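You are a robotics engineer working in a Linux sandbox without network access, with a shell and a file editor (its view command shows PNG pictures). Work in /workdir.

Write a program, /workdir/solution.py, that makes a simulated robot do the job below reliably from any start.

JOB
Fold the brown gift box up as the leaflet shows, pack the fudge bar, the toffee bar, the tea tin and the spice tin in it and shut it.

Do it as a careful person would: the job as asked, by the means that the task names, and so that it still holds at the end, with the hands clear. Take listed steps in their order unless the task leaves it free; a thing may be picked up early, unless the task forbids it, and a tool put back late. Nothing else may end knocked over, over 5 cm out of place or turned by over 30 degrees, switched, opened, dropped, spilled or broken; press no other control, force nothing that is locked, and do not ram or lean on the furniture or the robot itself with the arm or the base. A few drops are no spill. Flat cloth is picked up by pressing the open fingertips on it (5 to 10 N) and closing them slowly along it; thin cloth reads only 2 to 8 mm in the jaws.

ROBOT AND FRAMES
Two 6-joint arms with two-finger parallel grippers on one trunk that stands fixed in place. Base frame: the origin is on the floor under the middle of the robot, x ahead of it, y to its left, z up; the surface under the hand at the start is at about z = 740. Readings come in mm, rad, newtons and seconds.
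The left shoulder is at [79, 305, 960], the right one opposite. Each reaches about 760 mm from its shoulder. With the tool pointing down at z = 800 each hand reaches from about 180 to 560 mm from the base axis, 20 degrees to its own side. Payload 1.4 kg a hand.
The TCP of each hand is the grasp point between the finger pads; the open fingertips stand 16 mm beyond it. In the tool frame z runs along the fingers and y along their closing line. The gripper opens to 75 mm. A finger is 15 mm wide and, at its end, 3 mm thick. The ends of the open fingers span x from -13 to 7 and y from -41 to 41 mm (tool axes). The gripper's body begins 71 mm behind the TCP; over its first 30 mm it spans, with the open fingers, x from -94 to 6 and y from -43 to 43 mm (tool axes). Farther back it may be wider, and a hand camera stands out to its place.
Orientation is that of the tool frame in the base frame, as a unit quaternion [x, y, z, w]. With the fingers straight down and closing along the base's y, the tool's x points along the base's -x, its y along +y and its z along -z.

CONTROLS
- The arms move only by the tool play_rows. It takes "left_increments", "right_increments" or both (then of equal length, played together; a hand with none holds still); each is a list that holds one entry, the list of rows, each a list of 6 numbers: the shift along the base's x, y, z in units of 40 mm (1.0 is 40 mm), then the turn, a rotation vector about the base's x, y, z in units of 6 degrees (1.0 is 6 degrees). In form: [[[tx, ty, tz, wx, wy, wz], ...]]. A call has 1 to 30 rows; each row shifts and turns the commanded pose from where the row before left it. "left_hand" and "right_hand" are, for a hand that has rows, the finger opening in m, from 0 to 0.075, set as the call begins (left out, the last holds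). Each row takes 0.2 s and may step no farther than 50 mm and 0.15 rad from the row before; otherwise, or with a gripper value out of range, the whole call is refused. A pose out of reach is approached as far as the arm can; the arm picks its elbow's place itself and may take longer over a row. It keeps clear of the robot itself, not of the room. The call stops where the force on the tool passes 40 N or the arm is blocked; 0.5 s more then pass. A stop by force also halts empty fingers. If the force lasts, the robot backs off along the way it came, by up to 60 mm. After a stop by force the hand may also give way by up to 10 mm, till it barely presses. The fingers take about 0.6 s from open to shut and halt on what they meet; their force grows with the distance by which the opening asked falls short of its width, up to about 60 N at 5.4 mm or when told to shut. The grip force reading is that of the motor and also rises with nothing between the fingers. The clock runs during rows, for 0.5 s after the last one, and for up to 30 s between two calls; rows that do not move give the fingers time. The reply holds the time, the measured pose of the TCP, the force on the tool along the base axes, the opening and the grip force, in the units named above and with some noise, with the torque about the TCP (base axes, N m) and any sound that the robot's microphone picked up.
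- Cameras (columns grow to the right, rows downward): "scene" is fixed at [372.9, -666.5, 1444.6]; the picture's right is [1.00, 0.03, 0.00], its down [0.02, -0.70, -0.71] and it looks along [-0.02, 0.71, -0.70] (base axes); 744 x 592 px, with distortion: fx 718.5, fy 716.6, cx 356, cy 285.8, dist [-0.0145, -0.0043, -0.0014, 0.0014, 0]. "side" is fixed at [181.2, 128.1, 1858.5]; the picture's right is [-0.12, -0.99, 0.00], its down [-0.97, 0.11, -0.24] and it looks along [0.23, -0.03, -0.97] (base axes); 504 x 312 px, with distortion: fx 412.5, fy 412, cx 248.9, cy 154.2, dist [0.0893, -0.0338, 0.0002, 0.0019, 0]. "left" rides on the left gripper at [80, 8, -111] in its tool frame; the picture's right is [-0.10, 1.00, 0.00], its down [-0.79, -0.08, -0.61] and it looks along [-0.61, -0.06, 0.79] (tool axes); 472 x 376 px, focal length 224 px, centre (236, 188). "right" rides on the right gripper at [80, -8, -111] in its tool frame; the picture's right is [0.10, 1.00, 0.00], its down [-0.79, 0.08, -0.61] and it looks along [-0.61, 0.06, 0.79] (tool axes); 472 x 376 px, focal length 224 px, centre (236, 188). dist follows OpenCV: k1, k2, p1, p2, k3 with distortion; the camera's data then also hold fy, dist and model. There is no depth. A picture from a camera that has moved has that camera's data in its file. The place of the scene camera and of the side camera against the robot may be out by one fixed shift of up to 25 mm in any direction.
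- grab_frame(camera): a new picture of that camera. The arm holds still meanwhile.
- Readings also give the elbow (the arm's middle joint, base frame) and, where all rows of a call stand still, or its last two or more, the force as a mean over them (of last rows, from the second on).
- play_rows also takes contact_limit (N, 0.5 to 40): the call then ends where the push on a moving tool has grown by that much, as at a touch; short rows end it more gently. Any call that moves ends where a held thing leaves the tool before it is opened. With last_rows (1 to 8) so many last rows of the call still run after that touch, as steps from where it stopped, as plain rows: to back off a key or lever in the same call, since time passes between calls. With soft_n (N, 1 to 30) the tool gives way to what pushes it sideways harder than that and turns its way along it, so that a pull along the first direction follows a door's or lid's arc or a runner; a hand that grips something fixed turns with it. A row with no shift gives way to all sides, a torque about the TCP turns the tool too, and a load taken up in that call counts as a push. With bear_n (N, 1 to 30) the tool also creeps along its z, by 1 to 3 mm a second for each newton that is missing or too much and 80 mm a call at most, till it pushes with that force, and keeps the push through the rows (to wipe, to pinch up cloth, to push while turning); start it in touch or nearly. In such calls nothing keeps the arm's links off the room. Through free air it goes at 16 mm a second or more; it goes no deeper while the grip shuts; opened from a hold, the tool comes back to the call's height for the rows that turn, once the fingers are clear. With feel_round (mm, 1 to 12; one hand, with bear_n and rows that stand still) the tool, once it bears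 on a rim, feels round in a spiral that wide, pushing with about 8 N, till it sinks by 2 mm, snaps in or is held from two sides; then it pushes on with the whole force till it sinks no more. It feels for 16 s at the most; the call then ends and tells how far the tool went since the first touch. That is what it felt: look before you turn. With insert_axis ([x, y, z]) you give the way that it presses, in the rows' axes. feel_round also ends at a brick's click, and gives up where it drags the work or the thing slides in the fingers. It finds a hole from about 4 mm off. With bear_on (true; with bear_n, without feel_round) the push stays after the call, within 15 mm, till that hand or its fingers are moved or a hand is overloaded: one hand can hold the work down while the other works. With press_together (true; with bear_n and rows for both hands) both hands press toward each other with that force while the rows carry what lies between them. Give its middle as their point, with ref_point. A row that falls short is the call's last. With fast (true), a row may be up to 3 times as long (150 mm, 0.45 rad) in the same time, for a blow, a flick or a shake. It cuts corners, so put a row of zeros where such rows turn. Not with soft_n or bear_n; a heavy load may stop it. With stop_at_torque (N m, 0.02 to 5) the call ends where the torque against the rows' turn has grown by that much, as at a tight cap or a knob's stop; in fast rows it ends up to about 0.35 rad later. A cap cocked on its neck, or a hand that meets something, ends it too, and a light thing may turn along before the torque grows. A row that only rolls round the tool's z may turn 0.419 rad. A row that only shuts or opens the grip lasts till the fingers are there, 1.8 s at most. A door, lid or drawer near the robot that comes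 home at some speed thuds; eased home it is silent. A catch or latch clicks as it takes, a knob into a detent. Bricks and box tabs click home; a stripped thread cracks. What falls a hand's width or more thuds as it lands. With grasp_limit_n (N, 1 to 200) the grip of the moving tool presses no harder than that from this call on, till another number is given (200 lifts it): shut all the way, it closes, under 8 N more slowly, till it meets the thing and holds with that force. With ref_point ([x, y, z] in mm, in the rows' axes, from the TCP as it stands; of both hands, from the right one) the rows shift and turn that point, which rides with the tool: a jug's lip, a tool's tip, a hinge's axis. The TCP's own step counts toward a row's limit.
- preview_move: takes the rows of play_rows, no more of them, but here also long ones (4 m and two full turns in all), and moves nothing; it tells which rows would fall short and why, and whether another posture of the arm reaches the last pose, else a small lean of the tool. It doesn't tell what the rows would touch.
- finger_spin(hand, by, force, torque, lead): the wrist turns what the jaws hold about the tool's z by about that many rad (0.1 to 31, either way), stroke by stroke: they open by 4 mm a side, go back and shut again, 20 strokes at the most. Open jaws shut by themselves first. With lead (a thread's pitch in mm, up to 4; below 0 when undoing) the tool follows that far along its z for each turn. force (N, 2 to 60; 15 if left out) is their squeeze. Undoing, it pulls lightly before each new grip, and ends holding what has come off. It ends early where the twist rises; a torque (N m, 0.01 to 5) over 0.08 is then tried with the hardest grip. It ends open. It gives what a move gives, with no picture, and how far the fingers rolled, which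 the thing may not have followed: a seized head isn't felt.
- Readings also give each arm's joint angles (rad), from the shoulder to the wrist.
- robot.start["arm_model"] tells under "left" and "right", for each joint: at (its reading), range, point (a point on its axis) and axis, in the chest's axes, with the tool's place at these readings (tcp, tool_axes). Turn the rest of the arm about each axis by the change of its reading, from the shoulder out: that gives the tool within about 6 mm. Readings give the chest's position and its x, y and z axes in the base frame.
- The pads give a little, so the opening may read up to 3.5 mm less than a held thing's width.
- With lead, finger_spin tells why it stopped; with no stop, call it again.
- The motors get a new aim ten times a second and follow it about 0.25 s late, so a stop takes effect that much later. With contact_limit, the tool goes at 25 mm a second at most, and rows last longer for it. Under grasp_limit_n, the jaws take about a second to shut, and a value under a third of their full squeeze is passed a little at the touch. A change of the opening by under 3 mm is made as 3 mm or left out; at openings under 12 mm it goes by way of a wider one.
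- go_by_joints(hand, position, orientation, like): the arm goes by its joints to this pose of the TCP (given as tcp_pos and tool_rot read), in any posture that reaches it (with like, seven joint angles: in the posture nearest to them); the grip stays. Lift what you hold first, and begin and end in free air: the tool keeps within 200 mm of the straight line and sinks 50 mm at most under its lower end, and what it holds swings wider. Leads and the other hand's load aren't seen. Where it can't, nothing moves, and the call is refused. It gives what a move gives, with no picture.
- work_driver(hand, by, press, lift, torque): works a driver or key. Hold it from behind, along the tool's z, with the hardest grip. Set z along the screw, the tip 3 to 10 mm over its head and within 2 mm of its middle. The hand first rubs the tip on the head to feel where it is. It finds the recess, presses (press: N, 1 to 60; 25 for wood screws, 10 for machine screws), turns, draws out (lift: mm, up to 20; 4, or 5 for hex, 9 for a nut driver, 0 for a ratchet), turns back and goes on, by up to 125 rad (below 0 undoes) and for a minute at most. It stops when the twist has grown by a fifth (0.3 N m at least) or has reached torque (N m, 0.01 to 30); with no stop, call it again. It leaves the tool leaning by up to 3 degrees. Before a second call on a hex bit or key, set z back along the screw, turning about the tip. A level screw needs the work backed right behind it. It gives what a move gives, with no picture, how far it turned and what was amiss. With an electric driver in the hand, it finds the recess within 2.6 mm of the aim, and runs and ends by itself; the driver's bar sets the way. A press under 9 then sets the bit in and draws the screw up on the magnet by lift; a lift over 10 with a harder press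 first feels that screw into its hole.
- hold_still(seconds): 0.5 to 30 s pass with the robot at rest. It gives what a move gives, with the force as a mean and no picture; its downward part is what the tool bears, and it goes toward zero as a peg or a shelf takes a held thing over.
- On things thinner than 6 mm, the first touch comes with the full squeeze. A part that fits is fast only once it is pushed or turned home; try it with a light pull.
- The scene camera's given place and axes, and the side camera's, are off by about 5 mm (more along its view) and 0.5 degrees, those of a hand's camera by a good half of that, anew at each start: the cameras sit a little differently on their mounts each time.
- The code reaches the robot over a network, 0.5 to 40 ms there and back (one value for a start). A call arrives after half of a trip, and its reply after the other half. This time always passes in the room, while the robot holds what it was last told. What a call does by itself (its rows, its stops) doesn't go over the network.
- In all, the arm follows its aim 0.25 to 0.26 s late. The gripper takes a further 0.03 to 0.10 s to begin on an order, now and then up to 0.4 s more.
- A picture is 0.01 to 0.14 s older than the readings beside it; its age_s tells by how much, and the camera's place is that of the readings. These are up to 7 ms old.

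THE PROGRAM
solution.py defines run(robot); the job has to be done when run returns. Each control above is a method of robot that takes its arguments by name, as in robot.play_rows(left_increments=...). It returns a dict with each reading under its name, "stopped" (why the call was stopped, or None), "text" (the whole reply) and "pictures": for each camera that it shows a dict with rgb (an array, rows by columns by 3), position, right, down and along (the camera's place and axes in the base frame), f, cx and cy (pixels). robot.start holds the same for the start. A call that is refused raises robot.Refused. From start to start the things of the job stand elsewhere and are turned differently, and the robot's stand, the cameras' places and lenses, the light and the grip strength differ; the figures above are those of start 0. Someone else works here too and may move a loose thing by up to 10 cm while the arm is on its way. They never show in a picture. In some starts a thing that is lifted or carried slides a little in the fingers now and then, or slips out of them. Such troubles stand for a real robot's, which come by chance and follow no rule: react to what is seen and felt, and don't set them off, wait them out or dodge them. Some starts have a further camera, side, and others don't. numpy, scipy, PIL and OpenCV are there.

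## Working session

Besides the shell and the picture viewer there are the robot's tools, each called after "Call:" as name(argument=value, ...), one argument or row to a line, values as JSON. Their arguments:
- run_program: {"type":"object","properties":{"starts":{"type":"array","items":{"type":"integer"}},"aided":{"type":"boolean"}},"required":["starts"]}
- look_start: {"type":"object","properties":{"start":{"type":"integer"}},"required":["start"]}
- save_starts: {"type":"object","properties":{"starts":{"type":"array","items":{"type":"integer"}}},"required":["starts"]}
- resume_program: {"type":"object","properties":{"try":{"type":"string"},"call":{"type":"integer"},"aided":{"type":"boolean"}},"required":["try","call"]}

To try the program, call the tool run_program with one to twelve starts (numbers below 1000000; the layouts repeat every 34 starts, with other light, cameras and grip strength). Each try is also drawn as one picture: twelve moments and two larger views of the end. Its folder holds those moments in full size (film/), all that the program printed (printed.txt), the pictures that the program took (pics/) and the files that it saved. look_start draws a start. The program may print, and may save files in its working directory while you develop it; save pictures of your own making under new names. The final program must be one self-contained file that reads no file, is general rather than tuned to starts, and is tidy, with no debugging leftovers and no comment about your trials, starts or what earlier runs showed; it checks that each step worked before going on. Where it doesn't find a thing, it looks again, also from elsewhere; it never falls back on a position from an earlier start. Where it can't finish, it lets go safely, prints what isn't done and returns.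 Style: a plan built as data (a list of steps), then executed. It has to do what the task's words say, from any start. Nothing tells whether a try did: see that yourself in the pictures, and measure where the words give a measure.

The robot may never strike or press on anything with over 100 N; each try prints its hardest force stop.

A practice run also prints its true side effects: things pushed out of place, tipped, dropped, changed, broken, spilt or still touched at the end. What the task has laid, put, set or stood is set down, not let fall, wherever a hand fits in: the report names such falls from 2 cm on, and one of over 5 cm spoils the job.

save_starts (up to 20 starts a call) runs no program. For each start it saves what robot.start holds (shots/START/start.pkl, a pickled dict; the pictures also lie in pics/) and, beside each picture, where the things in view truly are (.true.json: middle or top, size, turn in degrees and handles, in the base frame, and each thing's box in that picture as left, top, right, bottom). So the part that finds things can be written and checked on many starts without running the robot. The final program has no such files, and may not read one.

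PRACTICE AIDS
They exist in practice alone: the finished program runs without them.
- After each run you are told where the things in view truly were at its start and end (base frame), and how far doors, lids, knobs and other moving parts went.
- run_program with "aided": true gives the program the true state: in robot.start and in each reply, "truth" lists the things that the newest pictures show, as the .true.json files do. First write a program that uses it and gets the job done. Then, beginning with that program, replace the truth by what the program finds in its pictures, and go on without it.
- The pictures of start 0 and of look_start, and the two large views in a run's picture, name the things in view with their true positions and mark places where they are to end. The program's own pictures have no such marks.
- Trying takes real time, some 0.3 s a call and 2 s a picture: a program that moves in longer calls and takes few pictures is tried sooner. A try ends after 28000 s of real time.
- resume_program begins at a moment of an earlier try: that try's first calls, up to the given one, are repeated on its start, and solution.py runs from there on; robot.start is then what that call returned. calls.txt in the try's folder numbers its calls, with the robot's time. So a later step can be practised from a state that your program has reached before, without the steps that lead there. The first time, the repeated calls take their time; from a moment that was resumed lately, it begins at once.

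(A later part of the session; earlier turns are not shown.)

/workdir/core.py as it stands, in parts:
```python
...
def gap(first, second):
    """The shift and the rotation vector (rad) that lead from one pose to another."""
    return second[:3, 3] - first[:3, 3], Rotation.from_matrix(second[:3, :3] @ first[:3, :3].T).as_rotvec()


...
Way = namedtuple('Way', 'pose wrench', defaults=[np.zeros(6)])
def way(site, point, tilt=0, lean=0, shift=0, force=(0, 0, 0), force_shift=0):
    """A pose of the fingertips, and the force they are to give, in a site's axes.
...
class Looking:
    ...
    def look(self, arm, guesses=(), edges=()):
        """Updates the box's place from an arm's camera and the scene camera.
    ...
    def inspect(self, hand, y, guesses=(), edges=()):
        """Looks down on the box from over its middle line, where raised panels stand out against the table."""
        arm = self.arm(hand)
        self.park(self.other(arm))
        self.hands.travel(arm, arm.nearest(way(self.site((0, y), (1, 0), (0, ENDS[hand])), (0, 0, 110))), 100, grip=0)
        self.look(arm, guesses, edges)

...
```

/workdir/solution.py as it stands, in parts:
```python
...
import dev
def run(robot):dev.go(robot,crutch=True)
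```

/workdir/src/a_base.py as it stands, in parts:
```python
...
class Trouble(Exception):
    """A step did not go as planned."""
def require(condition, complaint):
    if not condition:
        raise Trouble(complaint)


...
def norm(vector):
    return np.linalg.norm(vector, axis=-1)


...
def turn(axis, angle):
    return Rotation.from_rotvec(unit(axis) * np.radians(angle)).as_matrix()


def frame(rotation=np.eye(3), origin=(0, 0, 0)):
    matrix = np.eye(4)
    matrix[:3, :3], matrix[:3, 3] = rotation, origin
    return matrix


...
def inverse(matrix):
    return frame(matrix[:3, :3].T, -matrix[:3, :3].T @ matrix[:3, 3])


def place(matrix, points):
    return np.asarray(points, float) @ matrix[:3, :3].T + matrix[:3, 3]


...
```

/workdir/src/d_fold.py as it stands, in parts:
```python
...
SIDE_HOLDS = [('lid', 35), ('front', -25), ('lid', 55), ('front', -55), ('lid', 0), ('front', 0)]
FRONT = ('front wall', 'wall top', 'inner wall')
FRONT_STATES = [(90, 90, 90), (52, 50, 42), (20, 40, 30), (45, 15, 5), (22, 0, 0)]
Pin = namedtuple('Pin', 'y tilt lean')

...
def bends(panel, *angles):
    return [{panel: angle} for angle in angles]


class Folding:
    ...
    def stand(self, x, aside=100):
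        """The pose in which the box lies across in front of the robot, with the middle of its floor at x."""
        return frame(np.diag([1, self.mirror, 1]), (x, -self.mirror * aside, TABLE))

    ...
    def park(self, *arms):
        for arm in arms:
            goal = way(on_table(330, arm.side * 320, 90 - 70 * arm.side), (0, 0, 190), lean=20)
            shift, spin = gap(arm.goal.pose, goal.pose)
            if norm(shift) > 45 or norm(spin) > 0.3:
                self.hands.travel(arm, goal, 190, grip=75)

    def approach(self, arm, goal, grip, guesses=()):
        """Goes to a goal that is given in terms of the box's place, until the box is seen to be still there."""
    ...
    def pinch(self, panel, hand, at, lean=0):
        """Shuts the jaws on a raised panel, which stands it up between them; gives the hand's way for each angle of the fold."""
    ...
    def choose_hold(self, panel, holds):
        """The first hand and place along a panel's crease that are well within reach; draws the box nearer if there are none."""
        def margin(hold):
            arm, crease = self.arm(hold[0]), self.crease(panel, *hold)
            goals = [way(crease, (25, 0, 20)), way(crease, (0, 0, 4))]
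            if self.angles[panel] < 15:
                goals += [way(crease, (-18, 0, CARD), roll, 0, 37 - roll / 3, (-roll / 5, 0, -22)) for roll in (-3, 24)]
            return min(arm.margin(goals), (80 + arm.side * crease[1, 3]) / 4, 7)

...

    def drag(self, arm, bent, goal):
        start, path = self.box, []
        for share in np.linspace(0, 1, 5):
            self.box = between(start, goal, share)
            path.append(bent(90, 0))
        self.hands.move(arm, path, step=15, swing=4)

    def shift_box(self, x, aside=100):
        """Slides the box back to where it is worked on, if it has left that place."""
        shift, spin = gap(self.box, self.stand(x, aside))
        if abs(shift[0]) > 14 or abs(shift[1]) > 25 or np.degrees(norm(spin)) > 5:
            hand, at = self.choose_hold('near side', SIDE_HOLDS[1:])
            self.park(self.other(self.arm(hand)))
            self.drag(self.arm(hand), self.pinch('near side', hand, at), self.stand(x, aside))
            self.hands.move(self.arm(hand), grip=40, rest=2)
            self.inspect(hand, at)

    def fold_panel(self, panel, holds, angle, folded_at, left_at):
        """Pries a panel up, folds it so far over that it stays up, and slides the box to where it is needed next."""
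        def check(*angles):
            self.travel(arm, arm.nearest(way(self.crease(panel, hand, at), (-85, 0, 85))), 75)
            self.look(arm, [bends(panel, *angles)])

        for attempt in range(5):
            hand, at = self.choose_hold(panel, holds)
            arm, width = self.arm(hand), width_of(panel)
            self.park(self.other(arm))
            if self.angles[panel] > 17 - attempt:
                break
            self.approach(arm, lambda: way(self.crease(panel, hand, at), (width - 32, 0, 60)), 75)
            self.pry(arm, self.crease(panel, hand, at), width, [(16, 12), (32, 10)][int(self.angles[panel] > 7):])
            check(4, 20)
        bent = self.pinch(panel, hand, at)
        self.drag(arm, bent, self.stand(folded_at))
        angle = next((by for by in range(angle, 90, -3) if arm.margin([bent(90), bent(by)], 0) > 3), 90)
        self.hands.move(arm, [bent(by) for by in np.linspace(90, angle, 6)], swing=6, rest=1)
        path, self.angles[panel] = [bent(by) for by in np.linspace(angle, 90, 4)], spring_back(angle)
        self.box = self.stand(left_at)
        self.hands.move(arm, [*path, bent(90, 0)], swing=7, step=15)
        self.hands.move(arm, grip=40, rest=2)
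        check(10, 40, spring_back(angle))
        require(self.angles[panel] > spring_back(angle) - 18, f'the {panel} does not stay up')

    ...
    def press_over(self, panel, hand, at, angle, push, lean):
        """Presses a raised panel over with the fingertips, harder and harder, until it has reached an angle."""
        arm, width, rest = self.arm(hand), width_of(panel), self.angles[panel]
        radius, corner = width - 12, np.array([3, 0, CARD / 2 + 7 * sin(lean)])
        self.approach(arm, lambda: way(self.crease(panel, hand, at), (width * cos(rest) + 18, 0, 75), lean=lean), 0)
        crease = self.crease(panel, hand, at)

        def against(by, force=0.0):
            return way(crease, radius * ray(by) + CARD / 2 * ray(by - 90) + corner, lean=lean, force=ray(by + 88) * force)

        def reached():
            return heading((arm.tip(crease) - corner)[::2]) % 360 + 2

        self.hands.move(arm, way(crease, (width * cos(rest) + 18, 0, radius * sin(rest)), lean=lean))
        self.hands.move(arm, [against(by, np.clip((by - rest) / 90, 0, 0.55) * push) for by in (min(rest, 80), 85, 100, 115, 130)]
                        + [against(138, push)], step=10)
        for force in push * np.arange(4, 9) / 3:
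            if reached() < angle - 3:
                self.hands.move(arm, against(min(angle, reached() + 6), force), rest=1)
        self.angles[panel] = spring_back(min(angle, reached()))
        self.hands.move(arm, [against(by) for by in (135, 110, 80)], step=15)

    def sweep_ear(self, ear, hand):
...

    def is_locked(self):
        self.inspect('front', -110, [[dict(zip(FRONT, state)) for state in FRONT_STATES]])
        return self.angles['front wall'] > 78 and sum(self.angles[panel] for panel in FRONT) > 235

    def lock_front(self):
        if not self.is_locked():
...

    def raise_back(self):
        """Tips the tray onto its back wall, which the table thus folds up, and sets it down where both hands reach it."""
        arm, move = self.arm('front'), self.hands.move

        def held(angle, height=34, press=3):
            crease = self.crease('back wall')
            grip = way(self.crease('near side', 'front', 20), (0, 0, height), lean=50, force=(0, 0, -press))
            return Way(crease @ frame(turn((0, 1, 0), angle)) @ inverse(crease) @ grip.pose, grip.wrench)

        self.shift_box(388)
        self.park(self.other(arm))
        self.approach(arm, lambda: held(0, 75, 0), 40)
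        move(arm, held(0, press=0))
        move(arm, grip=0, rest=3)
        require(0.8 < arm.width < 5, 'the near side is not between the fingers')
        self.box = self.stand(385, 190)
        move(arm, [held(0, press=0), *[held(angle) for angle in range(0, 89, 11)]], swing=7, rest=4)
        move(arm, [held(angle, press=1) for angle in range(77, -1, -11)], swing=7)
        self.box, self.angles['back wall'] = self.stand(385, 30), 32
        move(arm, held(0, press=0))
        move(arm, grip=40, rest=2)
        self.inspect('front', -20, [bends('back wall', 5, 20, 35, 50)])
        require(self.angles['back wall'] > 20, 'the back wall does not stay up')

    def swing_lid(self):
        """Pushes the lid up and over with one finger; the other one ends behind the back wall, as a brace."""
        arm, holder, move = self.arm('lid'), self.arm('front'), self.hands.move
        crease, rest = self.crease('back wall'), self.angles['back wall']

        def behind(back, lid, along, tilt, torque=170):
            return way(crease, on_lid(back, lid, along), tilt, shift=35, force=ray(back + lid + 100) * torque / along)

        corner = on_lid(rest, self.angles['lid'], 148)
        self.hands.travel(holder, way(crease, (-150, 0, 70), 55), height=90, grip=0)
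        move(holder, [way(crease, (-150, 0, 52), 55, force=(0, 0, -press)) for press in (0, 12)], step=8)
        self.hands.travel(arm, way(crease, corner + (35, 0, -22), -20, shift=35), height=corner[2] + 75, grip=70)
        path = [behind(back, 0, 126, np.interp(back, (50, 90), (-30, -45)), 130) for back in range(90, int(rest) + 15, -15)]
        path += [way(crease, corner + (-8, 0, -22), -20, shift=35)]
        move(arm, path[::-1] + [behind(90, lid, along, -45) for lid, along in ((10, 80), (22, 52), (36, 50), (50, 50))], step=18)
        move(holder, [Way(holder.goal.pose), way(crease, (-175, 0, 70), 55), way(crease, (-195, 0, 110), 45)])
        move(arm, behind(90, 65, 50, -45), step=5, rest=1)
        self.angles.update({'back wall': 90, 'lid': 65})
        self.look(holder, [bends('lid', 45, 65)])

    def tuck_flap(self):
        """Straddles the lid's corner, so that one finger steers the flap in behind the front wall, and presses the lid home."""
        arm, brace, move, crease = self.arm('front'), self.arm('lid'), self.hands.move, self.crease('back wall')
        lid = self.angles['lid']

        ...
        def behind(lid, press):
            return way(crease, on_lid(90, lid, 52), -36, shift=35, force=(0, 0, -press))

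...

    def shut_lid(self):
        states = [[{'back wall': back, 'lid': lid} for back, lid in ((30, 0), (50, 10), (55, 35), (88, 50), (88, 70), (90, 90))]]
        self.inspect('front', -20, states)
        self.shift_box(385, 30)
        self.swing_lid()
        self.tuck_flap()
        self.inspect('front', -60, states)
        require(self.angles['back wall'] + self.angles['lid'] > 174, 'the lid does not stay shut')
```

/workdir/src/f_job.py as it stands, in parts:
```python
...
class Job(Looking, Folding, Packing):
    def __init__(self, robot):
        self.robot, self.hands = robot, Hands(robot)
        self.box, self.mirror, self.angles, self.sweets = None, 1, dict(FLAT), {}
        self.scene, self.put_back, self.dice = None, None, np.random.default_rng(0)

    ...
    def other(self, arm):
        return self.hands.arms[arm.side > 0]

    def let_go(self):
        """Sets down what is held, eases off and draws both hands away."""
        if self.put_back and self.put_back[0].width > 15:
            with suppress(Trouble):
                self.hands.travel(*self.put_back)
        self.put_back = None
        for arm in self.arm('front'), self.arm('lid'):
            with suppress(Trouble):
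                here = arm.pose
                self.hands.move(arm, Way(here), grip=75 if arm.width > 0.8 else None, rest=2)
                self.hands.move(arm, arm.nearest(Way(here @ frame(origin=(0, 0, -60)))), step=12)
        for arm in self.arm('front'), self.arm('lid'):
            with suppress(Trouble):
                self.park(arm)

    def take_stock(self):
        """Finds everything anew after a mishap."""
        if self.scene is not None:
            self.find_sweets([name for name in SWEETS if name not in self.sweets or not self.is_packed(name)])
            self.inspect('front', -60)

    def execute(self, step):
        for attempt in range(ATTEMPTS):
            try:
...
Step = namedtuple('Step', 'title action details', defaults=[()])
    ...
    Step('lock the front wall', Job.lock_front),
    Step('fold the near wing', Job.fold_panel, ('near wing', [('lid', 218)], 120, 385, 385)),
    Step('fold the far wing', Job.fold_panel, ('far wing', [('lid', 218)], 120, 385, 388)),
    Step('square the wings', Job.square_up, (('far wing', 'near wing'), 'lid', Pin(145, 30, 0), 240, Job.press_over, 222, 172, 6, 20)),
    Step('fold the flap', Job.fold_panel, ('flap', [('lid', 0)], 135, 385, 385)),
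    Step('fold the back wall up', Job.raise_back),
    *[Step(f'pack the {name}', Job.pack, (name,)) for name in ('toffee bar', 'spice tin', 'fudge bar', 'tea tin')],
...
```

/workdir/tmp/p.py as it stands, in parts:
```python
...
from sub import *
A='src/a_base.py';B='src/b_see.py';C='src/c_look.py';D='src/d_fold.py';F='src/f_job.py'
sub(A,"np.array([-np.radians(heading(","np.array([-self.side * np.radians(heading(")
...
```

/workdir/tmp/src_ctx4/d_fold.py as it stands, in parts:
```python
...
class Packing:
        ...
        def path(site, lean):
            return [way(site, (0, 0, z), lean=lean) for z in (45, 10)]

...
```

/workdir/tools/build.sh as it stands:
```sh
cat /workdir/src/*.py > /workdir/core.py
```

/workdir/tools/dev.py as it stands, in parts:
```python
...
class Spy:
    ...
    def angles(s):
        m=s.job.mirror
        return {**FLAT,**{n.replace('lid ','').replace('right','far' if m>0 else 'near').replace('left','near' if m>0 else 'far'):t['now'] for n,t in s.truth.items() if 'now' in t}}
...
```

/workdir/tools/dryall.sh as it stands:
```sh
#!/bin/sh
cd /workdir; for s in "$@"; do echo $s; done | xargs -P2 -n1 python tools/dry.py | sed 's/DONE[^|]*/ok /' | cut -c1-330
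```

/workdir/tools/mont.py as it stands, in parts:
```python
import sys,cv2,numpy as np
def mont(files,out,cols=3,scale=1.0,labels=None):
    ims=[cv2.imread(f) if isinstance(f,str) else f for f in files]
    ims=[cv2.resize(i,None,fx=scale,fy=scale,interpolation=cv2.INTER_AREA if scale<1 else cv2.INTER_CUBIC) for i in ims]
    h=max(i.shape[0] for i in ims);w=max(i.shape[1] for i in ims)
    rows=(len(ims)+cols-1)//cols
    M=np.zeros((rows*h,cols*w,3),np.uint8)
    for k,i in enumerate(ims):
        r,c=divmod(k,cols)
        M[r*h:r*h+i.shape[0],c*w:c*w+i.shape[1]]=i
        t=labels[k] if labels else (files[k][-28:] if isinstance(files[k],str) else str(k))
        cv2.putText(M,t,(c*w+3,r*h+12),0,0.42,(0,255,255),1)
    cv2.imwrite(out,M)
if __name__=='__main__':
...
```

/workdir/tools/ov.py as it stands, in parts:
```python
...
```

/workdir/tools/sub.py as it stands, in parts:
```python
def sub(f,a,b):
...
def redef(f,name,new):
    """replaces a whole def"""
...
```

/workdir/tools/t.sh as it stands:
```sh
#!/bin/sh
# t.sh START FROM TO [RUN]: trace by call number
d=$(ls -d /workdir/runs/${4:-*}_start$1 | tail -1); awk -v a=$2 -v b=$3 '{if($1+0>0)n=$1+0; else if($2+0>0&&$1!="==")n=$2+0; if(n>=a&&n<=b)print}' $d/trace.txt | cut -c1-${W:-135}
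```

```bash
cd /workdir; cat tools/lv.py; sh tools/t.sh 6 432 462 | cut -c1-150;  sh tools/t.sh 13 445 485 | grep -n 'fw:' | cut -c1-150; grep -n "wing" src/b_see.py
```

```text
"""lv.py RUN_startS call call ... : logged pictures with the true (green) outline"""
import sys,os,pickle;sys.path[:0]=['/workdir/tools','/workdir']
from ov import *
os.path.exists('/workdir/tmp/m.png') and os.remove('/workdir/tmp/m.png')
L=pickle.load(open(f'/workdir/runs/{sys.argv[1]}/log.pkl','rb'))['log'];ims=[];k=float(os.environ.get('K',1))
for n in map(int,sys.argv[2:]):
    i=min(range(len(L)),key=lambda i:abs(L[i]['n']-n));e=L[i];t=e if 'tbox' in e else L[min(i+1,len(L)-1)];p=Picture(e['data']);p.pose=e['pose']
    im=overlay(p,t['tbox'],t['tangles'],k=k) if 'tbox' in t and os.environ.get('O') else cv2.resize(p.rgb[...,::-1],None,fx=k,fy=k,interpolation=cv2.INTER_CUBIC)
    ims.append(crop(p,e['box'],im,k,int(472*k),int(int(os.environ.get('H',280))*k)))
mont(ims,'/workdir/tmp/m.png',int(os.environ.get('C',2)),labels=sys.argv[2:])
433 inspect:757<square_u l e-2,0,-1 F1,0,0 w0 
   look 435 inspect:758<square_u err -2,2,-1 fw 62/61 nw 61/61
436 pin:956 l e-1,0,1 F-1,-1,-1 w0 
437 pin:958 r e0,-3,0 F1,0,2 w0 
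438 pin:959 r e1,-2,-1 F-1,-2,18 w0 
439 approach:839<press_ov l e-3,3,-4 F-2,1,0 w0 
   look 441 approach:840<press_ov err -2,0,-1
442 press_ov:974 l e0,1,0 F-1,1,2 w0 
443 press_ov:975 l e7,-1,-4 F7,0,2 w0 fw:137
444 press_ov:979 l e3,-2,-8 F6,-1,2 w0 fw:151
445 press_ov:979 l e0,1,-10 F5,0,4 w0 fw:172
446 press_ov:981 l e1,2,1 F-6,1,0 w0 fw:89
447 approach:839<press_ov l e0,0,-2 F-1,0,0 w0 
   look 449 approach:840<press_ov err 1,1,0
450 press_ov:974 l e0,1,0 F0,1,3 w0 
451 press_ov:975 l e-3,4,-1 F-5,-1,3 w0 nw:130
452 press_ov:979 l e-1,4,-3 F-6,0,4 w0 nw:139
453 press_ov:979 l e0,3,-4 F-7,1,3 w0 nw:152
454 press_ov:979 l e2,2,-5 F-4,-2,5 w0 nw:168
455 press_ov:981 l e-1,1,-2 F2,-1,0 w0 nw:86
456 park:833<inspect r e-1,2,0 F-1,-1,-2 w0 
457 park:833<inspect r e-2,1,-3 F-2,1,-3 w0 
458 park:833<inspect r e-3,-1,-1 F3,1,1 w75 
459 inspect:757<square_u l e3,1,1 F-4,1,0 w0 
   look 461 inspect:758<square_u err -1,2,-1 fw 90/89 nw 86/86
== 13 square wings 432-461 t632 nw:86 fw:89
19:465 pry:862 l e-4,7,4 F4,-2,20 w69 B:(390,-127,1,0) flap:32 fw:85
36:== 14 fold flap 432-484 t673 flap:70 fw:85
27:    wing = [(79.5, 135), (86, 137), (96, 143), (105, 152), (114, 165), (122, 182), (122, 254), (79.5, 270)]
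30:        panels[where + ' wing'] = Panel('lid', (79.5 * x, 0), (x, 0), np.multiply(wing, (x, 1)))
203:    """The angle of a side, an ear or a wing by its upper edge, where the open flutes of the card look speckled."""
```

```bash
cd /workdir; python tools/lv.py 050_start6 575 576 634 635
```

```text
(no output)
```

View /workdir/tmp/m.png

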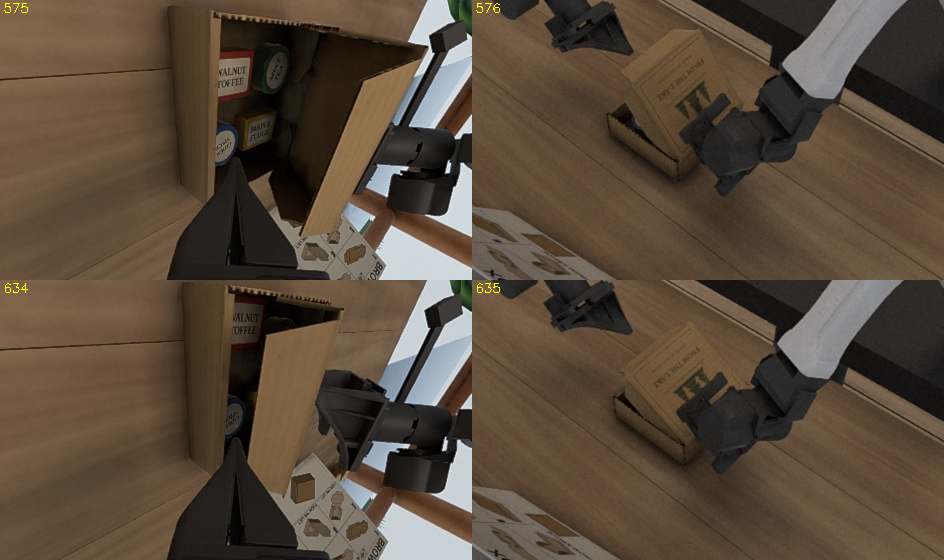

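```bash
cd /workdir; sed -n 36,222p src/b_see.py; cat tools/relook.py
```

```text
PANELS = cut_blank()
SWEETS = {
    'fudge bar': Sweet((44, 62, 22), False, (30, 55), 0.62),
    'toffee bar': Sweet((44, 62, 22), False, (-15, 17), 0.5),
    'tea tin': Sweet((51, 51, 23), True, (70, 170), 0.25),
    'spice tin': Sweet((51, 51, 23), True, (200, 245), 0.31),
}


def panel_poses(angles):
    poses = {None: frame(origin=UP * CARD / 2)}
    for name, panel in PANELS.items():
        rotation, pivot = turn((panel.out[1], -panel.out[0], 0), angles[name]), np.array([*panel.crease, 0])
        poses[name] = poses[panel.parent] @ frame(rotation, pivot - rotation @ pivot)
    return np.array([poses[name] for name in PANELS])


def sample_rims():
    """Points along the edges of all panels, the edges' directions there, and the panels' numbers."""
    samples = []
    for number, panel in enumerate(PANELS.values()):
        corners = np.pad(np.array(panel.outline, float), ((0, 0), (0, 1)))
        for first, second in zip(corners, np.roll(corners, 1, 0)):
            count = int(norm(second - first) / 4.5)
            samples += [(first + (second - first) * (k + 0.5) / count, unit(second - first), number) for k in range(count)]
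    return [np.array(column) for column in zip(*samples)]


RIM, RIM_WAY, RIM_PANEL = sample_rims()


# ---------------------------------------------------------------- seeing

Match = namedtuple('Match', 'box angles camera spread seen missed')
Sighting = namedtuple('Sighting', 'site misfit')
FOCUS = frame(origin=(0, 0, 180))


class Picture:
    def __init__(self, data):
        self.rgb = data['rgb']
        self.focal, self.middle = np.array([data['f'], data.get('fy', data['f'])]), np.array([data['cx'], data['cy']]) - 0.5
        self.distortion = data.get('dist', np.zeros(5))
        self.given = self.pose = camera_pose(data)
        self.play = (15, 0.5)
        smooth = cv2.GaussianBlur(self.rgb.astype(np.float32), (0, 0), 0.7)
        self.hue, self.saturation, self.value = cv2.cvtColor(smooth, cv2.COLOR_RGB2HSV).transpose(2, 0, 1)
        red, green, blue = np.log(smooth + 4).transpose(2, 0, 1)
        self.cardness, self.warmth = 2.6 * green - 1.6 * red - blue, red - blue

    def pixels(self, points):
        """Where points in the camera's axes are shown."""
        x, y = (points[..., k] / np.maximum(points[..., 2], 10) for k in (0, 1))
        (k1, k2, p1, p2, k3), r = self.distortion, np.minimum(x * x + y * y, 1)
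        gain = 1 + r * (k1 + r * (k2 + r * k3)) + 2 * (p1 * y + p2 * x)
        return np.stack([x * gain + p2 * r, y * gain + p1 * r], -1) * self.focal + self.middle

    def project(self, points):
        return self.pixels(place(inverse(self.pose), points))

    def shows(self, pixels, border=4):
        return ((pixels > border) & (pixels < np.array(self.rgb.shape[1::-1]) - 1 - border)).all(-1)

    def cast(self, points, height=0):
        """Where the lines of sight through points meet a level over the table."""
        eye = self.pose[:3, 3]
        return eye + (points - eye) * (eye[2] - TABLE - height) / np.maximum(eye[2] - points[..., 2:], 1)


def read_at(layer, pixels, order=1):
    return map_coordinates(layer, [pixels[..., 1], pixels[..., 0]], order=order, mode='nearest')


def silhouette(shape, poses, to_pixels):
    mask = np.zeros(shape, np.uint8)
    for pose, panel in zip(poses, PANELS.values()):
        for height in (-CARD / 2, 0, CARD / 2):
            corners = to_pixels(place(pose, [(*corner, height) for corner in panel.outline]))
            cv2.fillPoly(mask, [np.round(corners * 8).astype(np.int32)], 1, shift=3)
    return mask


def search_box(picture, box, angles, turns, radius):
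    """The best place for the box within a radius, by the contrast along its outline."""
    cell, half = 4, 100
    count = half + int(radius / cell)
    grid = np.stack(np.meshgrid(*[np.arange(-count, count + 1) * cell] * 2, [0]), -1)[:, :, 0] + box[:3, 3]
    pixels = picture.project(grid)
    usable = (picture.shows(pixels) & (read_at(picture.warmth, pixels) > 0.2)).astype(np.float32)
    values = read_at(cv2.GaussianBlur(picture.cardness, (0, 0), 1), pixels)
    level = np.median(values[usable > 0]) if usable.any() else 0
    values = np.clip(values - level, -0.12, 0.12) * usable
    values -= cv2.GaussianBlur(values, (0, 0), 5) / (cv2.GaussianBlur(usable, (0, 0), 5) + 1e-3) * usable
    found, poses = [], panel_poses(angles)
    for angle in turns:
        turned = nudged(box, (0, 0, angle))
        mask = silhouette((2 * half + 1,) * 2, turned @ poses, lambda points: (picture.cast(points) - box[:3, 3])[:, :2] / cell + half)
        _, score, _, spot = cv2.minMaxLoc(cv2.matchTemplate(values, mask.astype(np.float32), cv2.TM_CCORR))
        found.append((frame(origin=(*(np.array(spot) + half - count) * cell, 0)) @ turned, score))
    return max(found, key=lambda entry: entry[1])[0]


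def trace_outline(picture, poses, reach):
    """Follows the expected outline and finds the true edge within reach pixels of it.

    Gives the samples' points and panels, the outward normals in the picture, and how far out the edge is (nan if unseen).
    """
    mask = silhouette(picture.cardness.shape, poses, picture.pixels)
    middle, ahead, above = (picture.pixels(place_each(poses[RIM_PANEL], RIM + step)) for step in (0, RIM_WAY, UP))
    along = unit(ahead - middle)
    normal, depth = along[:, ::-1] * (1, -1), norm(above - middle)[:, None] * CARD / 2 + 2
    normal *= np.where(read_at(mask, middle + normal * depth, 0), -1, 1)[:, None]
    points = RIM + np.sign(((above - middle) * normal).sum(1))[:, None] * UP * CARD / 2
    spots = picture.pixels(place_each(poses[RIM_PANEL], points))
    covered = np.array([read_at(mask, spots + normal * k, 0) for k in (-6, -3, 2, 4, 7)]).T
    keep = picture.shows(spots, 6) & (covered == (1, 1, 0, 0, 0)).all(1)
    points, panels, spots, normal, along = (column[keep] for column in (points, RIM_PANEL, spots, normal, along))
    steps = np.arange(-reach - 6, reach + 7)
    strips = spots[:, None, None] + normal[:, None, None] * steps[:, None, None] + along[:, None, None] * np.arange(-2, 3)[:, None]
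    profile, warmth = read_at(picture.cardness, strips).mean(2), read_at(picture.warmth, strips).mean(2)
    usual = np.percentile(warmth, 75) if keep.any() else 0
    foreign = maximum_filter1d((warmth < max(usual - 0.3, 0.15)) | (warmth > usual + 0.45), 7, axis=1)[:, 6:-6]
    blur = 3 if reach > 10 else 1.6
    drop = -gaussian_filter1d(profile, blur, order=1, axis=1)[:, 6:-6] * blur * 2.5
    peaks = (drop[:, 1:-1] >= drop[:, :-2]) & (drop[:, 1:-1] > drop[:, 2:]) & (drop[:, 1:-1] > 0.025) & ~foreign[:, 1:-1]
    best = (peaks * np.minimum(drop[:, 1:-1], 0.09) * (1 - 0.4 * (steps[7:-7] / reach) ** 2)).argmax(1) + 1
    before, top, after = (drop[np.arange(len(best)), best + k] for k in (-1, 0, 1))
    offset = np.where(peaks.any(1), best - reach + 0.5 * (before - after) / np.minimum(before - 2 * top + after, -1e-9), np.nan)
    keep = peaks.any(1) & (abs(offset) < 2) | ~foreign[:, reach] | peaks.any(1) & (reach > 10)
    return points[keep], panels[keep], normal[keep], offset[keep]


def match_box(pictures, box, angles, loose=(), box_play=(30, 10), reaches=(20, 14, 9, 6, 4), slack=1):
    """Fits the box's place, the angles of the loose panels and the cameras' poses to the outline in some pictures."""
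    play = np.concatenate([box_play[:1], box_play, [15] * len(loose), *[np.repeat(p.play, 3) * slack for p in pictures]]) + 1e-3
    values, shared = np.zeros(len(play)), 3 + len(loose)

    def state(values, number=0):
        moved = nudged(box, values)
        bent = {**angles, **{name: angles[name] + more for name, more in zip(loose, values[3:])}}
        camera = pictures[number].pose @ FOCUS @ twist(values[shared + 6 * number:][:6]) @ inverse(FOCUS)
        return moved, bent, camera, inverse(camera) @ moved @ panel_poses(bent)

    def measure(number, reach):
        picture, own = pictures[number], np.r_[:shared, shared + 6 * number + np.arange(6)]
        points, panels, normal, offset = trace_outline(picture, state(values, number)[3], reach)
        shown = [(picture.pixels(place_each(state(values + step, number)[3][panels], points)) * normal).sum(1)
                 for step in (0, *np.eye(len(play))[own] / 10)]
        return (shown[1:] - shown[0]).T @ np.eye(len(play))[own] * 10, offset

    for reach in reaches:
        slopes, offset = map(np.concatenate, zip(*(measure(number, reach) for number in range(len(pictures)))))
        found, offset, change = np.isfinite(offset), np.nan_to_num(offset), np.zeros(len(play))
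        for scale in np.geomspace(reach / 2, max(reach / 8, 0.7), 6):
            weights = found / (1 + ((offset - slopes @ change) / scale) ** 2) / (4 * scale) ** 2
            sharpness = slopes.T @ (slopes * weights[:, None]) + np.diag(play ** -2)
            change = np.linalg.solve(sharpness, slopes.T @ (weights * offset) - values / play ** 2)
        values = values + change
    good = found & (abs(offset - slopes @ change) < 1.8)
    return Match(*state(values)[:3], np.linalg.inv(sharpness), good.sum(), (~good).sum())


def merit(match):
    return match.seen - match.missed


def sight_cut_edge(picture, box, angles, panel):
    """The angle of a side, an ear or a wing by its upper edge, where the open flutes of the card look speckled."""
    speckle = abs(cv2.cornerMinEigenVal(picture.value / np.percentile(picture.value[:200], 70), 5)) ** 0.5
    number, choices = list(PANELS).index(panel), range(-70, 135) if panel.endswith('ear') else range(25, 120)
    edge, slips = RIM[(RIM_PANEL == number) & (abs(RIM[:, 0]) > 121)], np.outer(range(-4, 5), box[:3, 1])[:, None]
    points = np.array([place(box @ panel_poses({**angles, panel: angle})[number], edge) + slips for angle in choices])
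    pixels = picture.project(points)
    scores = (np.tanh(read_at(speckle, pixels) / 0.1) * picture.shows(pixels)).mean(2).max(1)
    require(scores.max() > 1.5 * np.median(scores), f'the {panel} is not in sight')
    return choices[scores.argmax()]


def corners_of(sweet):
    turns = np.arange(0, 360, 15)
    plan = np.c_[cos(turns), sin(turns)] if sweet.round else np.array(list(product((-1, 1), repeat=2)))
    return np.array([(x / 2, y / 2, z) for x, y in plan for z in (0, 1)]) * sweet.size


def patches_of(picture, sweet):
    """The outlines of the patches of a sweet's colour, for several limits of saturation."""
    tinted = ((picture.hue - sweet.hues[0]) % 360 < np.ptp(sweet.hues)) & (picture.value > 20)
"""relook.py RUN_startS ... : replays the logged looks with the present code; prints the bad ones"""
import sys,os,pickle,time;sys.path[:0]=['/workdir/tools','/workdir']
from core import *
from dev import ab,fi
for r in sys.argv[1:]:
    L=pickle.load(open(f'/workdir/runs/{r}/log.pkl','rb'))['log'];E=[];EA=[];out=[]
    for i,e in enumerate(L):
        if 'tbox' not in e or e['n']<int(os.environ.get('N',0)):continue
        class J(Looking):
            def picture(s,arm=None):
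                x=L[i-1] if arm else e;p=Picture(x['data']);p.pose,p.play=x['pose'],x['play'];return p
        j=J();j.box,j.angles=e['box'],dict(e['angles']);g,ed=e['guesses'],e.get('edges',[])
        if 'edges' not in e and '88' in str(g):
            ps=[k for x in g for k in x[0]];g,ed=(),[PANELS[p].parent for p in ps if 'ear' in p]+ps
        if os.environ.get('FRONT'):g,ed=[[dict(zip(FRONT,s)) for s in FRONT_STATES]],[]
        names=[k for x in g for k in x[0]]+list(ed);A=e['tangles'];bad=''
        try:j.look(1,g,ed)
        except Trouble as t:bad=str(t)
        d,w=gap(e['tbox'],j.box);E.append(norm(d));EA+=[abs(j.angles[k]-A[k]) for k in names]
        if bad or norm(d)>4 or any(abs(j.angles[k]-A[k])>5 for k in names):out.append(f"{e['n']} {fi([*d[:2],np.degrees(w[2])])} "+' '.join(f'{ab(k)} {j.angles[k]:.0f}/{A[k]:.0f}' for k in names)+' '+bad)
    print(r,len(E),np.percentile(E,(50,90)).round(1),np.percentile(EA,(50,90)).round(1),*out,sep=' | ')
```

```bash
cd /workdir; cat tools/ov.py; O=1 K=1.3 H=250 python tools/lv.py 050_start6 272 273 378 379
```

```text
import sys,pickle;sys.path[:0]=['/workdir/tools','/workdir']
from core import *
from mont import mont
def overlay(P,box,A,col=(0,255,0),k=1.5,im=None):
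    if im is None:im=cv2.resize(P.rgb[...,::-1],None,fx=k,fy=k,interpolation=cv2.INTER_CUBIC)
    poses=inverse(P.pose)@box@panel_poses(A);q=place_each(poses[RIM_PANEL],RIM)[::2]
    for u in (P.pixels(q[q[:,2]>20])+.5)*k-.5:
        if abs(u).max()<3000:cv2.circle(im,tuple(np.round(u*4).astype(int)),3,col,-1,cv2.LINE_AA,2)
    return im
def crop(P,box,im,k=1.5,w=700,h=420):
    if P.rgb.shape[0]==376:return im[:h,:w]
    u=P.project(place(box,(0,60,20)))*k;x=int(np.clip(u[0]-w/2,0,max(0,im.shape[1]-w)));y=int(np.clip(u[1]-h/2,0,max(0,im.shape[0]-h)));return im[y:y+h,x:x+w]
if __name__=='__main__':
    G={g[0]:g for g in pickle.load(open('/workdir/tmp/old.pkl','rb'))};ims=[]
    for t in sys.argv[1:]:
        _,pics,box,A=G[t];ims+=[crop(p,box,overlay(p,box,A)) for p in pics if p.name!='side']
    mont(ims,'/workdir/tmp/m.png',2)
```

View /workdir/tmp/m.png

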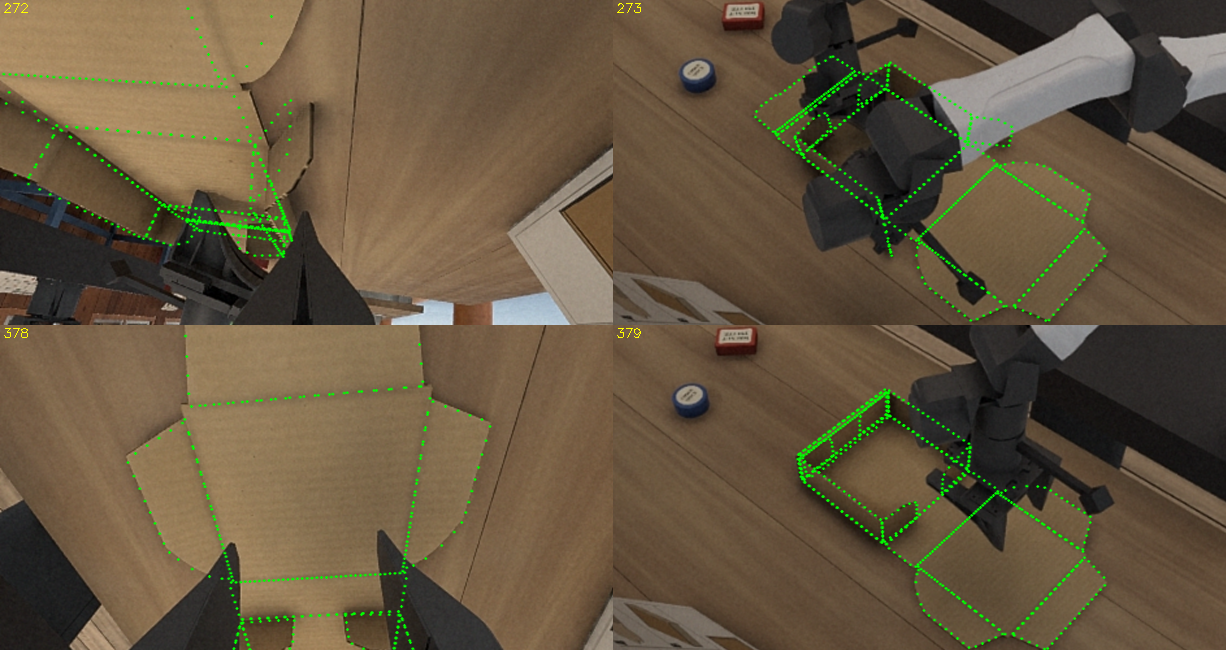

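```bash
cd /workdir; sh tools/t.sh 6 263 289 | cut -c1-150; cat > tools/le.py <<'E'
"""le.py RUNGLOB: look errors by caller"""
import sys,glob,re,collections,numpy as np
D=collections.defaultdict(list)
for g in sys.argv[1:]:
  for f in sorted(glob.glob(f'/workdir/runs/{g}*/trace.txt')):
    st=0
    for l in open(f):
        m=re.match(r'== (\d+)',l)
        if m:st=int(m[1])+1
        m=re.match(r'\s+look \d+ (\w+)\S* err (\S+)',l)
        if m:D[st,m[1]].append([int(x) for x in m[2].split(',')])
for k in sorted(D):
    a=np.array(D[k]);n=np.hypot(a[:,0],a[:,1]);print(*k,len(a),'%.1f'%np.median(n),'%.0f'%n.max(),end=' | ')
E
python tools/le.py 050
```

```text
264 park:833<inspect r e1,2,2 F3,0,2 w75 
265 inspect:757<square_u l e2,-3,2 F-6,6,-1 w0 
   look 267 inspect:758<square_u err -3,2,0 fs 85/82 ns 81/82 fbe -36/-36 nbe -41/-37
268 pin:956 l e1,1,-1 F3,-2,0 w0 
269 pin:958 r e-1,0,2 F1,-2,2 w0 
270 pin:959 r e-1,1,1 F1,-3,19 w0 
271 approach:839<sweep_ea l e2,2,2 F-8,3,0 w0 
   look 273 approach:840<sweep_ea err 11,-2,0 VISION
274 sweep_ea:1001 l e-1,-1,-2 F4,-1,0 w0 
275 sweep_ea:1002 l e6,2,6 F-5,3,0 w0 fs:70 fbe:166
276 sweep_ea:1003 l e-6,2,-5 F-1,-1,-2 w0 fbe:85
277 approach:839<sweep_ea l e0,1,0 F1,0,3 w0 
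   look 279 approach:840<sweep_ea err -2,0,0
280 sweep_ea:1001 l e-1,3,-1 F0,0,1 w0 
281 sweep_ea:1002 l e-7,-1,-2 F3,-2,-2 w0 ns:76 nbe:171
282 sweep_ea:1003 l e-1,0,-1 F4,-3,-3 w0 nbe:88
283 park:833<inspect r e7,5,7 F0,0,1 w0 
284 park:833<inspect r e1,1,1 F-1,1,-2 w0 
285 park:833<inspect r e-1,3,-1 F2,0,1 w75 
286 inspect:757<square_u l e0,-1,2 F-4,6,-2 w0 
   look 288 inspect:758<square_u err -4,0,-1 fs 75/72 ns 77/76 fbe 83/85 nbe 86/88
== 7 fold back ears in 263-288 t408 ns:76 nbe:88 fs:72 fbe:85
2 inspect 1 2.0 2 | 3 approach 11 1.0 3 | 3 check 11 1.4 4 | 4 approach 14 1.2 3 | 4 check 14 1.4 3 | 5 approach 8 1.5 7 | 5 inspect 8 2.1 3 | 6 approach 8 1.4 4 | 6 inspect 8 1.4 2 | 7 approach 8 2.9 11 | 7 inspect 8 2.1 4 | 8 approach 4 2.1 3 | 8 inspect 4 1.5 2 | 9 approach 4 1.0 1 | 9 inspect 4 1.7 2 | 10 inspect 10 1.7 3 | 11 approach 8 2.0 4 | 11 check 8 3.2 4 | 12 approach 8 3.0 4 | 12 check 8 1.4 2 | 13 approach 8 2.0 3 | 13 inspect 8 2.5 4 | 14 approach 9 1.4 3 | 14 check 9 1.4 4 | 15 approach 4 1.0 2 | 15 inspect 4 1.4 1 | 20 approach 1 3.2 3 | 20 inspect 13 1.4 12 | 20 swing_li 5 1.4 2 | 
```

```bash
cd /workdir; for s in 13 23 32 6; do echo; echo $s; grep -E "pry:86[0-9]|check" runs/050_start$s/trace.txt | sed -E 's/^[0-9]+ pry:86[0-9] . e\S+ F\S+ //; s/B:\S+//; s/ +look [0-9]+ check:931 err \S+/ L/' | tr '\n' '|' | sed 's/w7[05] *|//g' | cut -c1-900; done
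```

```text
13
w67 ns:15|w66 ns:26|w69 ns:7|w64 ns:17|w61 ns:26|w58 ns:36|w69 ns:13|94 check:930 l e1,-1,0 F-5,4,0  L ns 10/13|w62 ns:28|w56  ns:37|w52 ns:45|w69 ns:19|109 check:930 l e-1,0,0 F-6,5,0  L ns 16/19|123 check:930 l e4,2,-1 F3,-5,-2 w40 ns:56|124 check:930 l e4,0,3 F-6,7,0  L ns 59/56|w67 fs:16|w65 fs:26|w69 fs:7|w64 fs:20|w60 fs:26|w57 fs:34|w30  fs:14|w68 |w74 |147 check:930 r e-2,2,-1 F4,2,0 w74 | L fs 9/13|w58  fs:27|w55 fs:37|w52 fs:45|w46  fs:48|w69 fs:20|163 check:930 r e-2,-1,-1 F0,1,0  L fs 21/20|177 check:930 r e-2,-2,-2 F0,0,-2 w40 |178 check:930 r e0,0,-1 F4,1,0  L fs 69/72|w66 nw:16|w64 nw:30|w70 nw:10|w61 nw:25|w57 nw:36|w52 nw:46|w46 nw:53|w69 nw:22|347 check:930 l e1,0,0 F-5,3,0  L nw 18/22|361 check:930 l e3,0,1 F0,0,-2 w40 |362 check:930 l e2,2,1 F-5,3,-1  L nw 62/61|w66 fw:18|w64 fw:31|w69 fw:10|w64 fw:24|w59 fw:36|w55 fw:47|w49 fw:56|w69 fw:24|384 check:930 l e-1,-2,-2 F

23
w67 ns:14|w66 ns:25|w70 ns:6|w67 ns:15|w64 ns:24|w42  ns:8|w69 |81 check:930 r e1,-2,2 F-4,-2,-1  L ns 7/8|w66 ns:22|w64 ns:33|w69 ns:11|w62 ns:23|w57 ns:31|w52 ns:38|w48  ns:44|w69 ns:19|102 check:930 r e-2,-2,0 F-5,-2,-1  L ns 19/19|116 check:930 r e0,-4,-2 F0,-2,-3 w40 ns:55|117 check:930 r e0,0,4 F-4,-5,-1  L ns 58/55|w64 fs:15|w63 fs:26|w69 fs:7|w63 fs:22|w58 fs:29|w47 |w69 fs:15|139 check:930 l e-4,-2,-1 F3,-2,0  L fs 11/15|w55 fs:29|w54 fs:39|w51  fs:45|w69 fs:19|154 check:930 l e0,-2,0 F3,-2,-1  L fs 14/19|w59 fs:33|w54  fs:43|w45  fs:47|w69 fs:22|169 check:930 l e0,-1,-1 F4,-3,0  L fs 19/22|183 check:930 l e0,2,0 F0,0,-2 w40 |184 check:930 l e-1,-1,0 F3,-1,0  L fs 74/72|w66 nw:18|w64 nw:31|w70 nw:10|w65 nw:26|w63 nw:39|w58 nw:51|w50 nw:58|w69 nw:26|354 check:930 r e-1,-2,1 F-4,-2,0  L nw 19/26 VISION|368 check:930 r e0,-5,0 F0,0,-4 w40 |369 check:930 r e1,-3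,0 F-5,-4,0  L nw 62/

32
w67 ns:13|w61 ns:24|w69 ns:5|w61 ns:16|w60 ns:25|w55  ns:33|w52 ns:40|w69 ns:16|72 check:930 r e2,-2,2 F-4,-4,-1  L ns 16/16|86 check:930 r e1,-4,-2 F0,0,-2 w40 |87 check:930 r e2,-1,2 F5,7,1  L ns 57/55|w67 fs:16|w64 fs:26|w69 fs:8|w63 fs:19|w60 fs:26|w56 fs:34|w53  fs:41|w69 fs:16|110 check:930 l e1,-1,-2 F4,-1,-1  L fs 12/16|w61 fs:31|w55 fs:40|w48  fs:47|w69 fs:21|125 check:930 l e1,0,0 F4,-2,-1  L fs 17/21|139 check:930 l e-3,3,-5 F-1,1,-1 w40 |140 check:930 l e2,-1,1 F4,-2,0  L fs 72/72|w64 nw:17|w62 nw:30|w69 nw:9|w60 nw:25|w54 nw:32|w48 nw:38|w43 nw:43|w69 nw:18|317 check:930 r e1,-2,0 F-3,-1,0  L nw 20/18|331 check:930 r e0,-4,2 F0,0,-4 w40 |332 check:930 r e2,-1,1 F-1,0,-1  L nw 64/61|w68 fw:18|w66 fw:32|w69 fw:11|w62 fw:25|w58 fw:36|w52 fw:45|w44  fw:48|w69 fw:22|354 check:930 r e-3,2,-1 F4,1,-1  L fw 17/22|368 check:930 r e-2,-2,-3 F-3,-2,-2 w40 |369 check:930 r e-2,1,0 F4,2,

6
w65 ns:15|w64 ns:26|w69 ns:7|w64 ns:21|w61 ns:31|w55 ns:38|w70 ns:15|w74 |104 check:930 l e3,1,1 F-7,6,-2  L ns 8/15 VISION|w62 ns:30|w57 ns:40|w52 ns:48|w69 ns:20|119 check:930 l e4,1,-2 F-7,5,-1  L ns 16/20|133 check:930 l e2,2,2 F2,-4,-2 w40 |134 check:930 l e2,3,-1 F-6,8,-1  L ns 60/56|w64 fs:16|w63 fs:26|w69 fs:7|w62 fs:20|w61 fs:30|w50 |w69 fs:15|156 check:930 r e-4,2,-2 F3,1,0  L fs 12/15|w62 fs:29|w57 fs:39|w49  fs:42|w69 fs:18|171 check:930 r e1,1,-2 F3,2,0  L fs 13/18|w56  fs:33|w51 fs:41|w69  fs:18|185 check:930 r e2,0,-3 F4,2,0  L fs 15/18|199 check:930 r e0,1,0 F-2,0,-2 w40 |200 check:930 r e1,-1,0 F4,2,1  L fs 72/72|w62 nw:17|w60 nw:30|w70 nw:9|w61 nw:25|w59 nw:38|w54 nw:49|w47 nw:56|w69 nw:26|377 check:930 l e0,0,-1 F-3,2,-1  L nw 17/26 VISION|391 check:930 l e2,4,0 F-1,1,-2 w40 |392 check:930 l e1,1,0 F-5,3,0  L nw 63/61|w69 fw:18|w67 fw:31|w69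 fw:10|w68 fw:25|w66 fw:38|w
```

```bash
cd /workdir; cat tools/sub.py; cat > tmp/e.py <<'E'
import sys;sys.path.insert(0,'tools')
from sub import *
f='src/d_fold.py'
sub(f,"(-85, 0, 85))), 75)","(-135, 0, 85))), 75)")
sub(f,"""        for force in push * np.arange(4, 9) / 3:
            if reached() < angle - 3:
                self.hands.move(arm, against(min(angle, reached() + 6), force), rest=1)
""","""        for force in push * np.arange(4, 9) / 3:
            before = reached()
            self.hands.move(arm, against(min(angle, before + 6), force), rest=1)
            if before > angle - 4:
                break
""")
redef(f,'shift_box','''    def grip_tray(self, at):
        """Takes the locked tray by the top of its near side, above the sweets; gives the hand's way for each tilt of the tray."""
        arm = self.arm('front')

        def held(angle, press=3, height=34):
            crease = self.crease('back wall')
            grip = way(self.crease('near side', 'front', at), (0, 0, height), lean=lean, force=(0, 0, -press))
            return Way(crease @ frame(turn((0, 1, 0), angle)) @ inverse(crease) @ grip.pose, grip.wrench)

        for lean in 50, 35, 20, 5:
            if arm.margin([held(0), held(0, 0, 70)], 40) > 3:
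                break
        self.park(self.other(arm))
        self.approach(arm, lambda: held(0, 0, 75), 40)
        self.hands.move(arm, held(0, 0))
        self.hands.move(arm, grip=0, rest=3)
        require(0.8 < arm.width < 5, 'the near side is not between the fingers')
        return held

    def shift_box(self, x, aside=100):
        """Slides the box back to where it is worked on, if it has left that place."""
        shift, spin = gap(self.box, self.stand(x, aside))
        if abs(shift[0]) < 14 and abs(shift[1]) < 25 and np.degrees(norm(spin)) < 5:
            return
        if self.angles['front wall'] > 85:
            hand, at, held = 'front', -20, self.grip_tray(-20)
            self.drag(self.arm(hand), lambda: held(0, 0), self.stand(x, aside))
        else:
            hand, at = self.choose_hold('near side', SIDE_HOLDS[1:])
            self.park(self.other(self.arm(hand)))
            bent = self.pinch('near side', hand, at)
            self.drag(self.arm(hand), lambda: bent(90, 0), self.stand(x, aside))
        self.hands.move(self.arm(hand), grip=40, rest=2)
        self.inspect(hand, at)
''')
sub(f,"def drag(self, arm, bent, goal):","def drag(self, arm, hold, goal):")
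sub(f,"path.append(bent(90, 0))","path.append(hold())")
sub(f,"self.drag(arm, bent, self.stand(folded_at))","self.drag(arm, lambda: bent(90, 0), self.stand(folded_at))")
sub(f,"""        for attempt in range(5):
            hand, at = self.choose_hold(panel, holds)""","""        self.doubts = [bends(panel, 4, 20, 45, 65)]
        for attempt in range(5):
            hand, at = self.choose_hold(panel, holds)""")
redef(f,'raise_back','''    def raise_back(self):
        """Tips the tray onto its back wall, which the table thus folds up, and sets it down where both hands reach it."""
        arm, move = self.arm('front'), self.hands.move
        self.doubts = [bends('back wall', 5, 20, 35, 50)]
        self.shift_box(388)
        held = self.grip_tray(20)
        self.box = self.stand(385, 190)
        move(arm, [held(0, 0), *[held(angle) for angle in range(0, 89, 11)]], swing=7, rest=4)
        move(arm, [held(angle, 1) for angle in range(77, -1, -11)], swing=7)
        self.box, self.angles['back wall'] = self.stand(385, 30), 32
        move(arm, held(0, 0))
        move(arm, grip=40, rest=2)
        self.inspect('front', -20, self.doubts)
        require(self.angles['back wall'] > 20, 'the back wall does not stay up')
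''')
redef(f,'is_locked','''    def is_locked(self):
        self.doubts = [[dict(zip(FRONT, state)) for state in FRONT_STATES]]
        self.inspect('front', -110, self.doubts)
        return self.angles['front wall'] > 78 and sum(self.angles[panel] for panel in FRONT) > 235
''')
sub(f,"""        self.look(holder, [bends('lid', 45, 65)])
""","""        self.look(holder, [bends('lid', 45, 65)])
        if self.angles['lid'] < 52:
            move(arm, [behind(90, 30, 50, -45, 0), way(crease, (140, 0, 90), -30, shift=35)], step=15)
            self.angles.update({'back wall': 46, 'lid': 20})
            raise Trouble('a wing does not go in')
""")
redef(f,'shut_lid','''    def shut_lid(self):
        self.doubts = [[{'back wall': back, 'lid': lid} for back, lid in LID_STATES]]
        self.inspect('front', -20, self.doubts)
        self.shift_box(385, 30)
        self.swing_lid()
        self.tuck_flap()
        self.inspect('front', -60, self.doubts)
        require(self.angles['back wall'] + self.angles['lid'] > 170, 'the lid does not stay shut')
''')
sub(f,"Pin = namedtuple","LID_STATES = [(30, 0), (46, 20), (48, 46), (88, 50), (88, 70), (88, 91)]\nPin = namedtuple")
f='src/f_job.py'
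sub(f,"self.scene, self.put_back, self.dice = None, None, np.random.default_rng(0)","self.scene, self.put_back, self.doubts, self.dice = None, None, [], np.random.default_rng(0)")
sub(f,"""            self.inspect('front', -60)

    def execute(self, step):
""","""            with suppress(Trouble):
                self.inspect('front', -60, self.doubts)

    def execute(self, step):
        self.doubts = []
""")
a="""    Step('square the wings', Job.square_up, (('far wing', 'near wing'), 'lid', Pin(145, 30, 0), 240, Job.press_over, 222, 172, 6, 20)),\n"""
b="""    Step('fold the flap', Job.fold_panel, ('flap', [('lid', 0)], 135, 385, 385)),\n"""
sub(f,a+b,b.replace('385, 385','385, 388')+a)
E
python tmp/e.py && sh tools/build.sh; export OMP_NUM_THREADS=1; sh tools/dryall.sh 15 21 4 26 | tail; sed -i 's/crutch=True//; s/robot,)/robot)/' solution.py; cat solution.py; nproc
```

```text
def sub(f,a,b):
    f='/workdir/'+f;s=open(f).read();assert s.count(a)==1,(f,a[:60],s.count(a));open(f,'w').write(s.replace(a,b))
def redef(f,name,new):
    """replaces a whole def"""
    import re
    f='/workdir/'+f;s=open(f).read();m=re.search(r'^( *)def %s\(.*\n(?:(?:\1 +.*)?\n)*'%name,s,re.M);body=m.group(0);tail=body[len(body.rstrip('\n')):]
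    open(f,'w').write(s[:m.start()]+(new.strip('\n')+tail if new else '')+s[m.end():])
21 | !! 329 fold the back wall up: the near side is not between the fingers | !! 341 fold the back wall up: the near side is not between the fingers | !! 353 fold the back wall up: the near side is not between the fingers | !! 365 fold the back wall up: the near side is not between the fingers | 566
15 | !! 331 fold the back wall up: the near side is not between the fingers | !! 343 fold the back wall up: the near side is not between the fingers | !! 355 fold the back wall up: the near side is not between the fingers | !! 367 fold the back wall up: the near side is not between the fingers | 575
4 | !! 321 fold the back wall up: the near side is not between the fingers | !! 333 fold the back wall up: the near side is not between the fingers | !! 345 fold the back wall up: the near side is not between the fingers | !! 357 fold the back wall up: the near side is not between the fingers | 562
26 | !! 324 fold the back wall up: the near side is not between the fingers | !! 336 fold the back wall up: the near side is not between the fingers | !! 348 fold the back wall up: the near side is not between the fingers | !! 360 fold the back wall up: the near side is not between the fingers | 571
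import sys; sys.path.insert(0,'/workdir/tools')
import dev
def run(robot):dev.go(robot)
1
```

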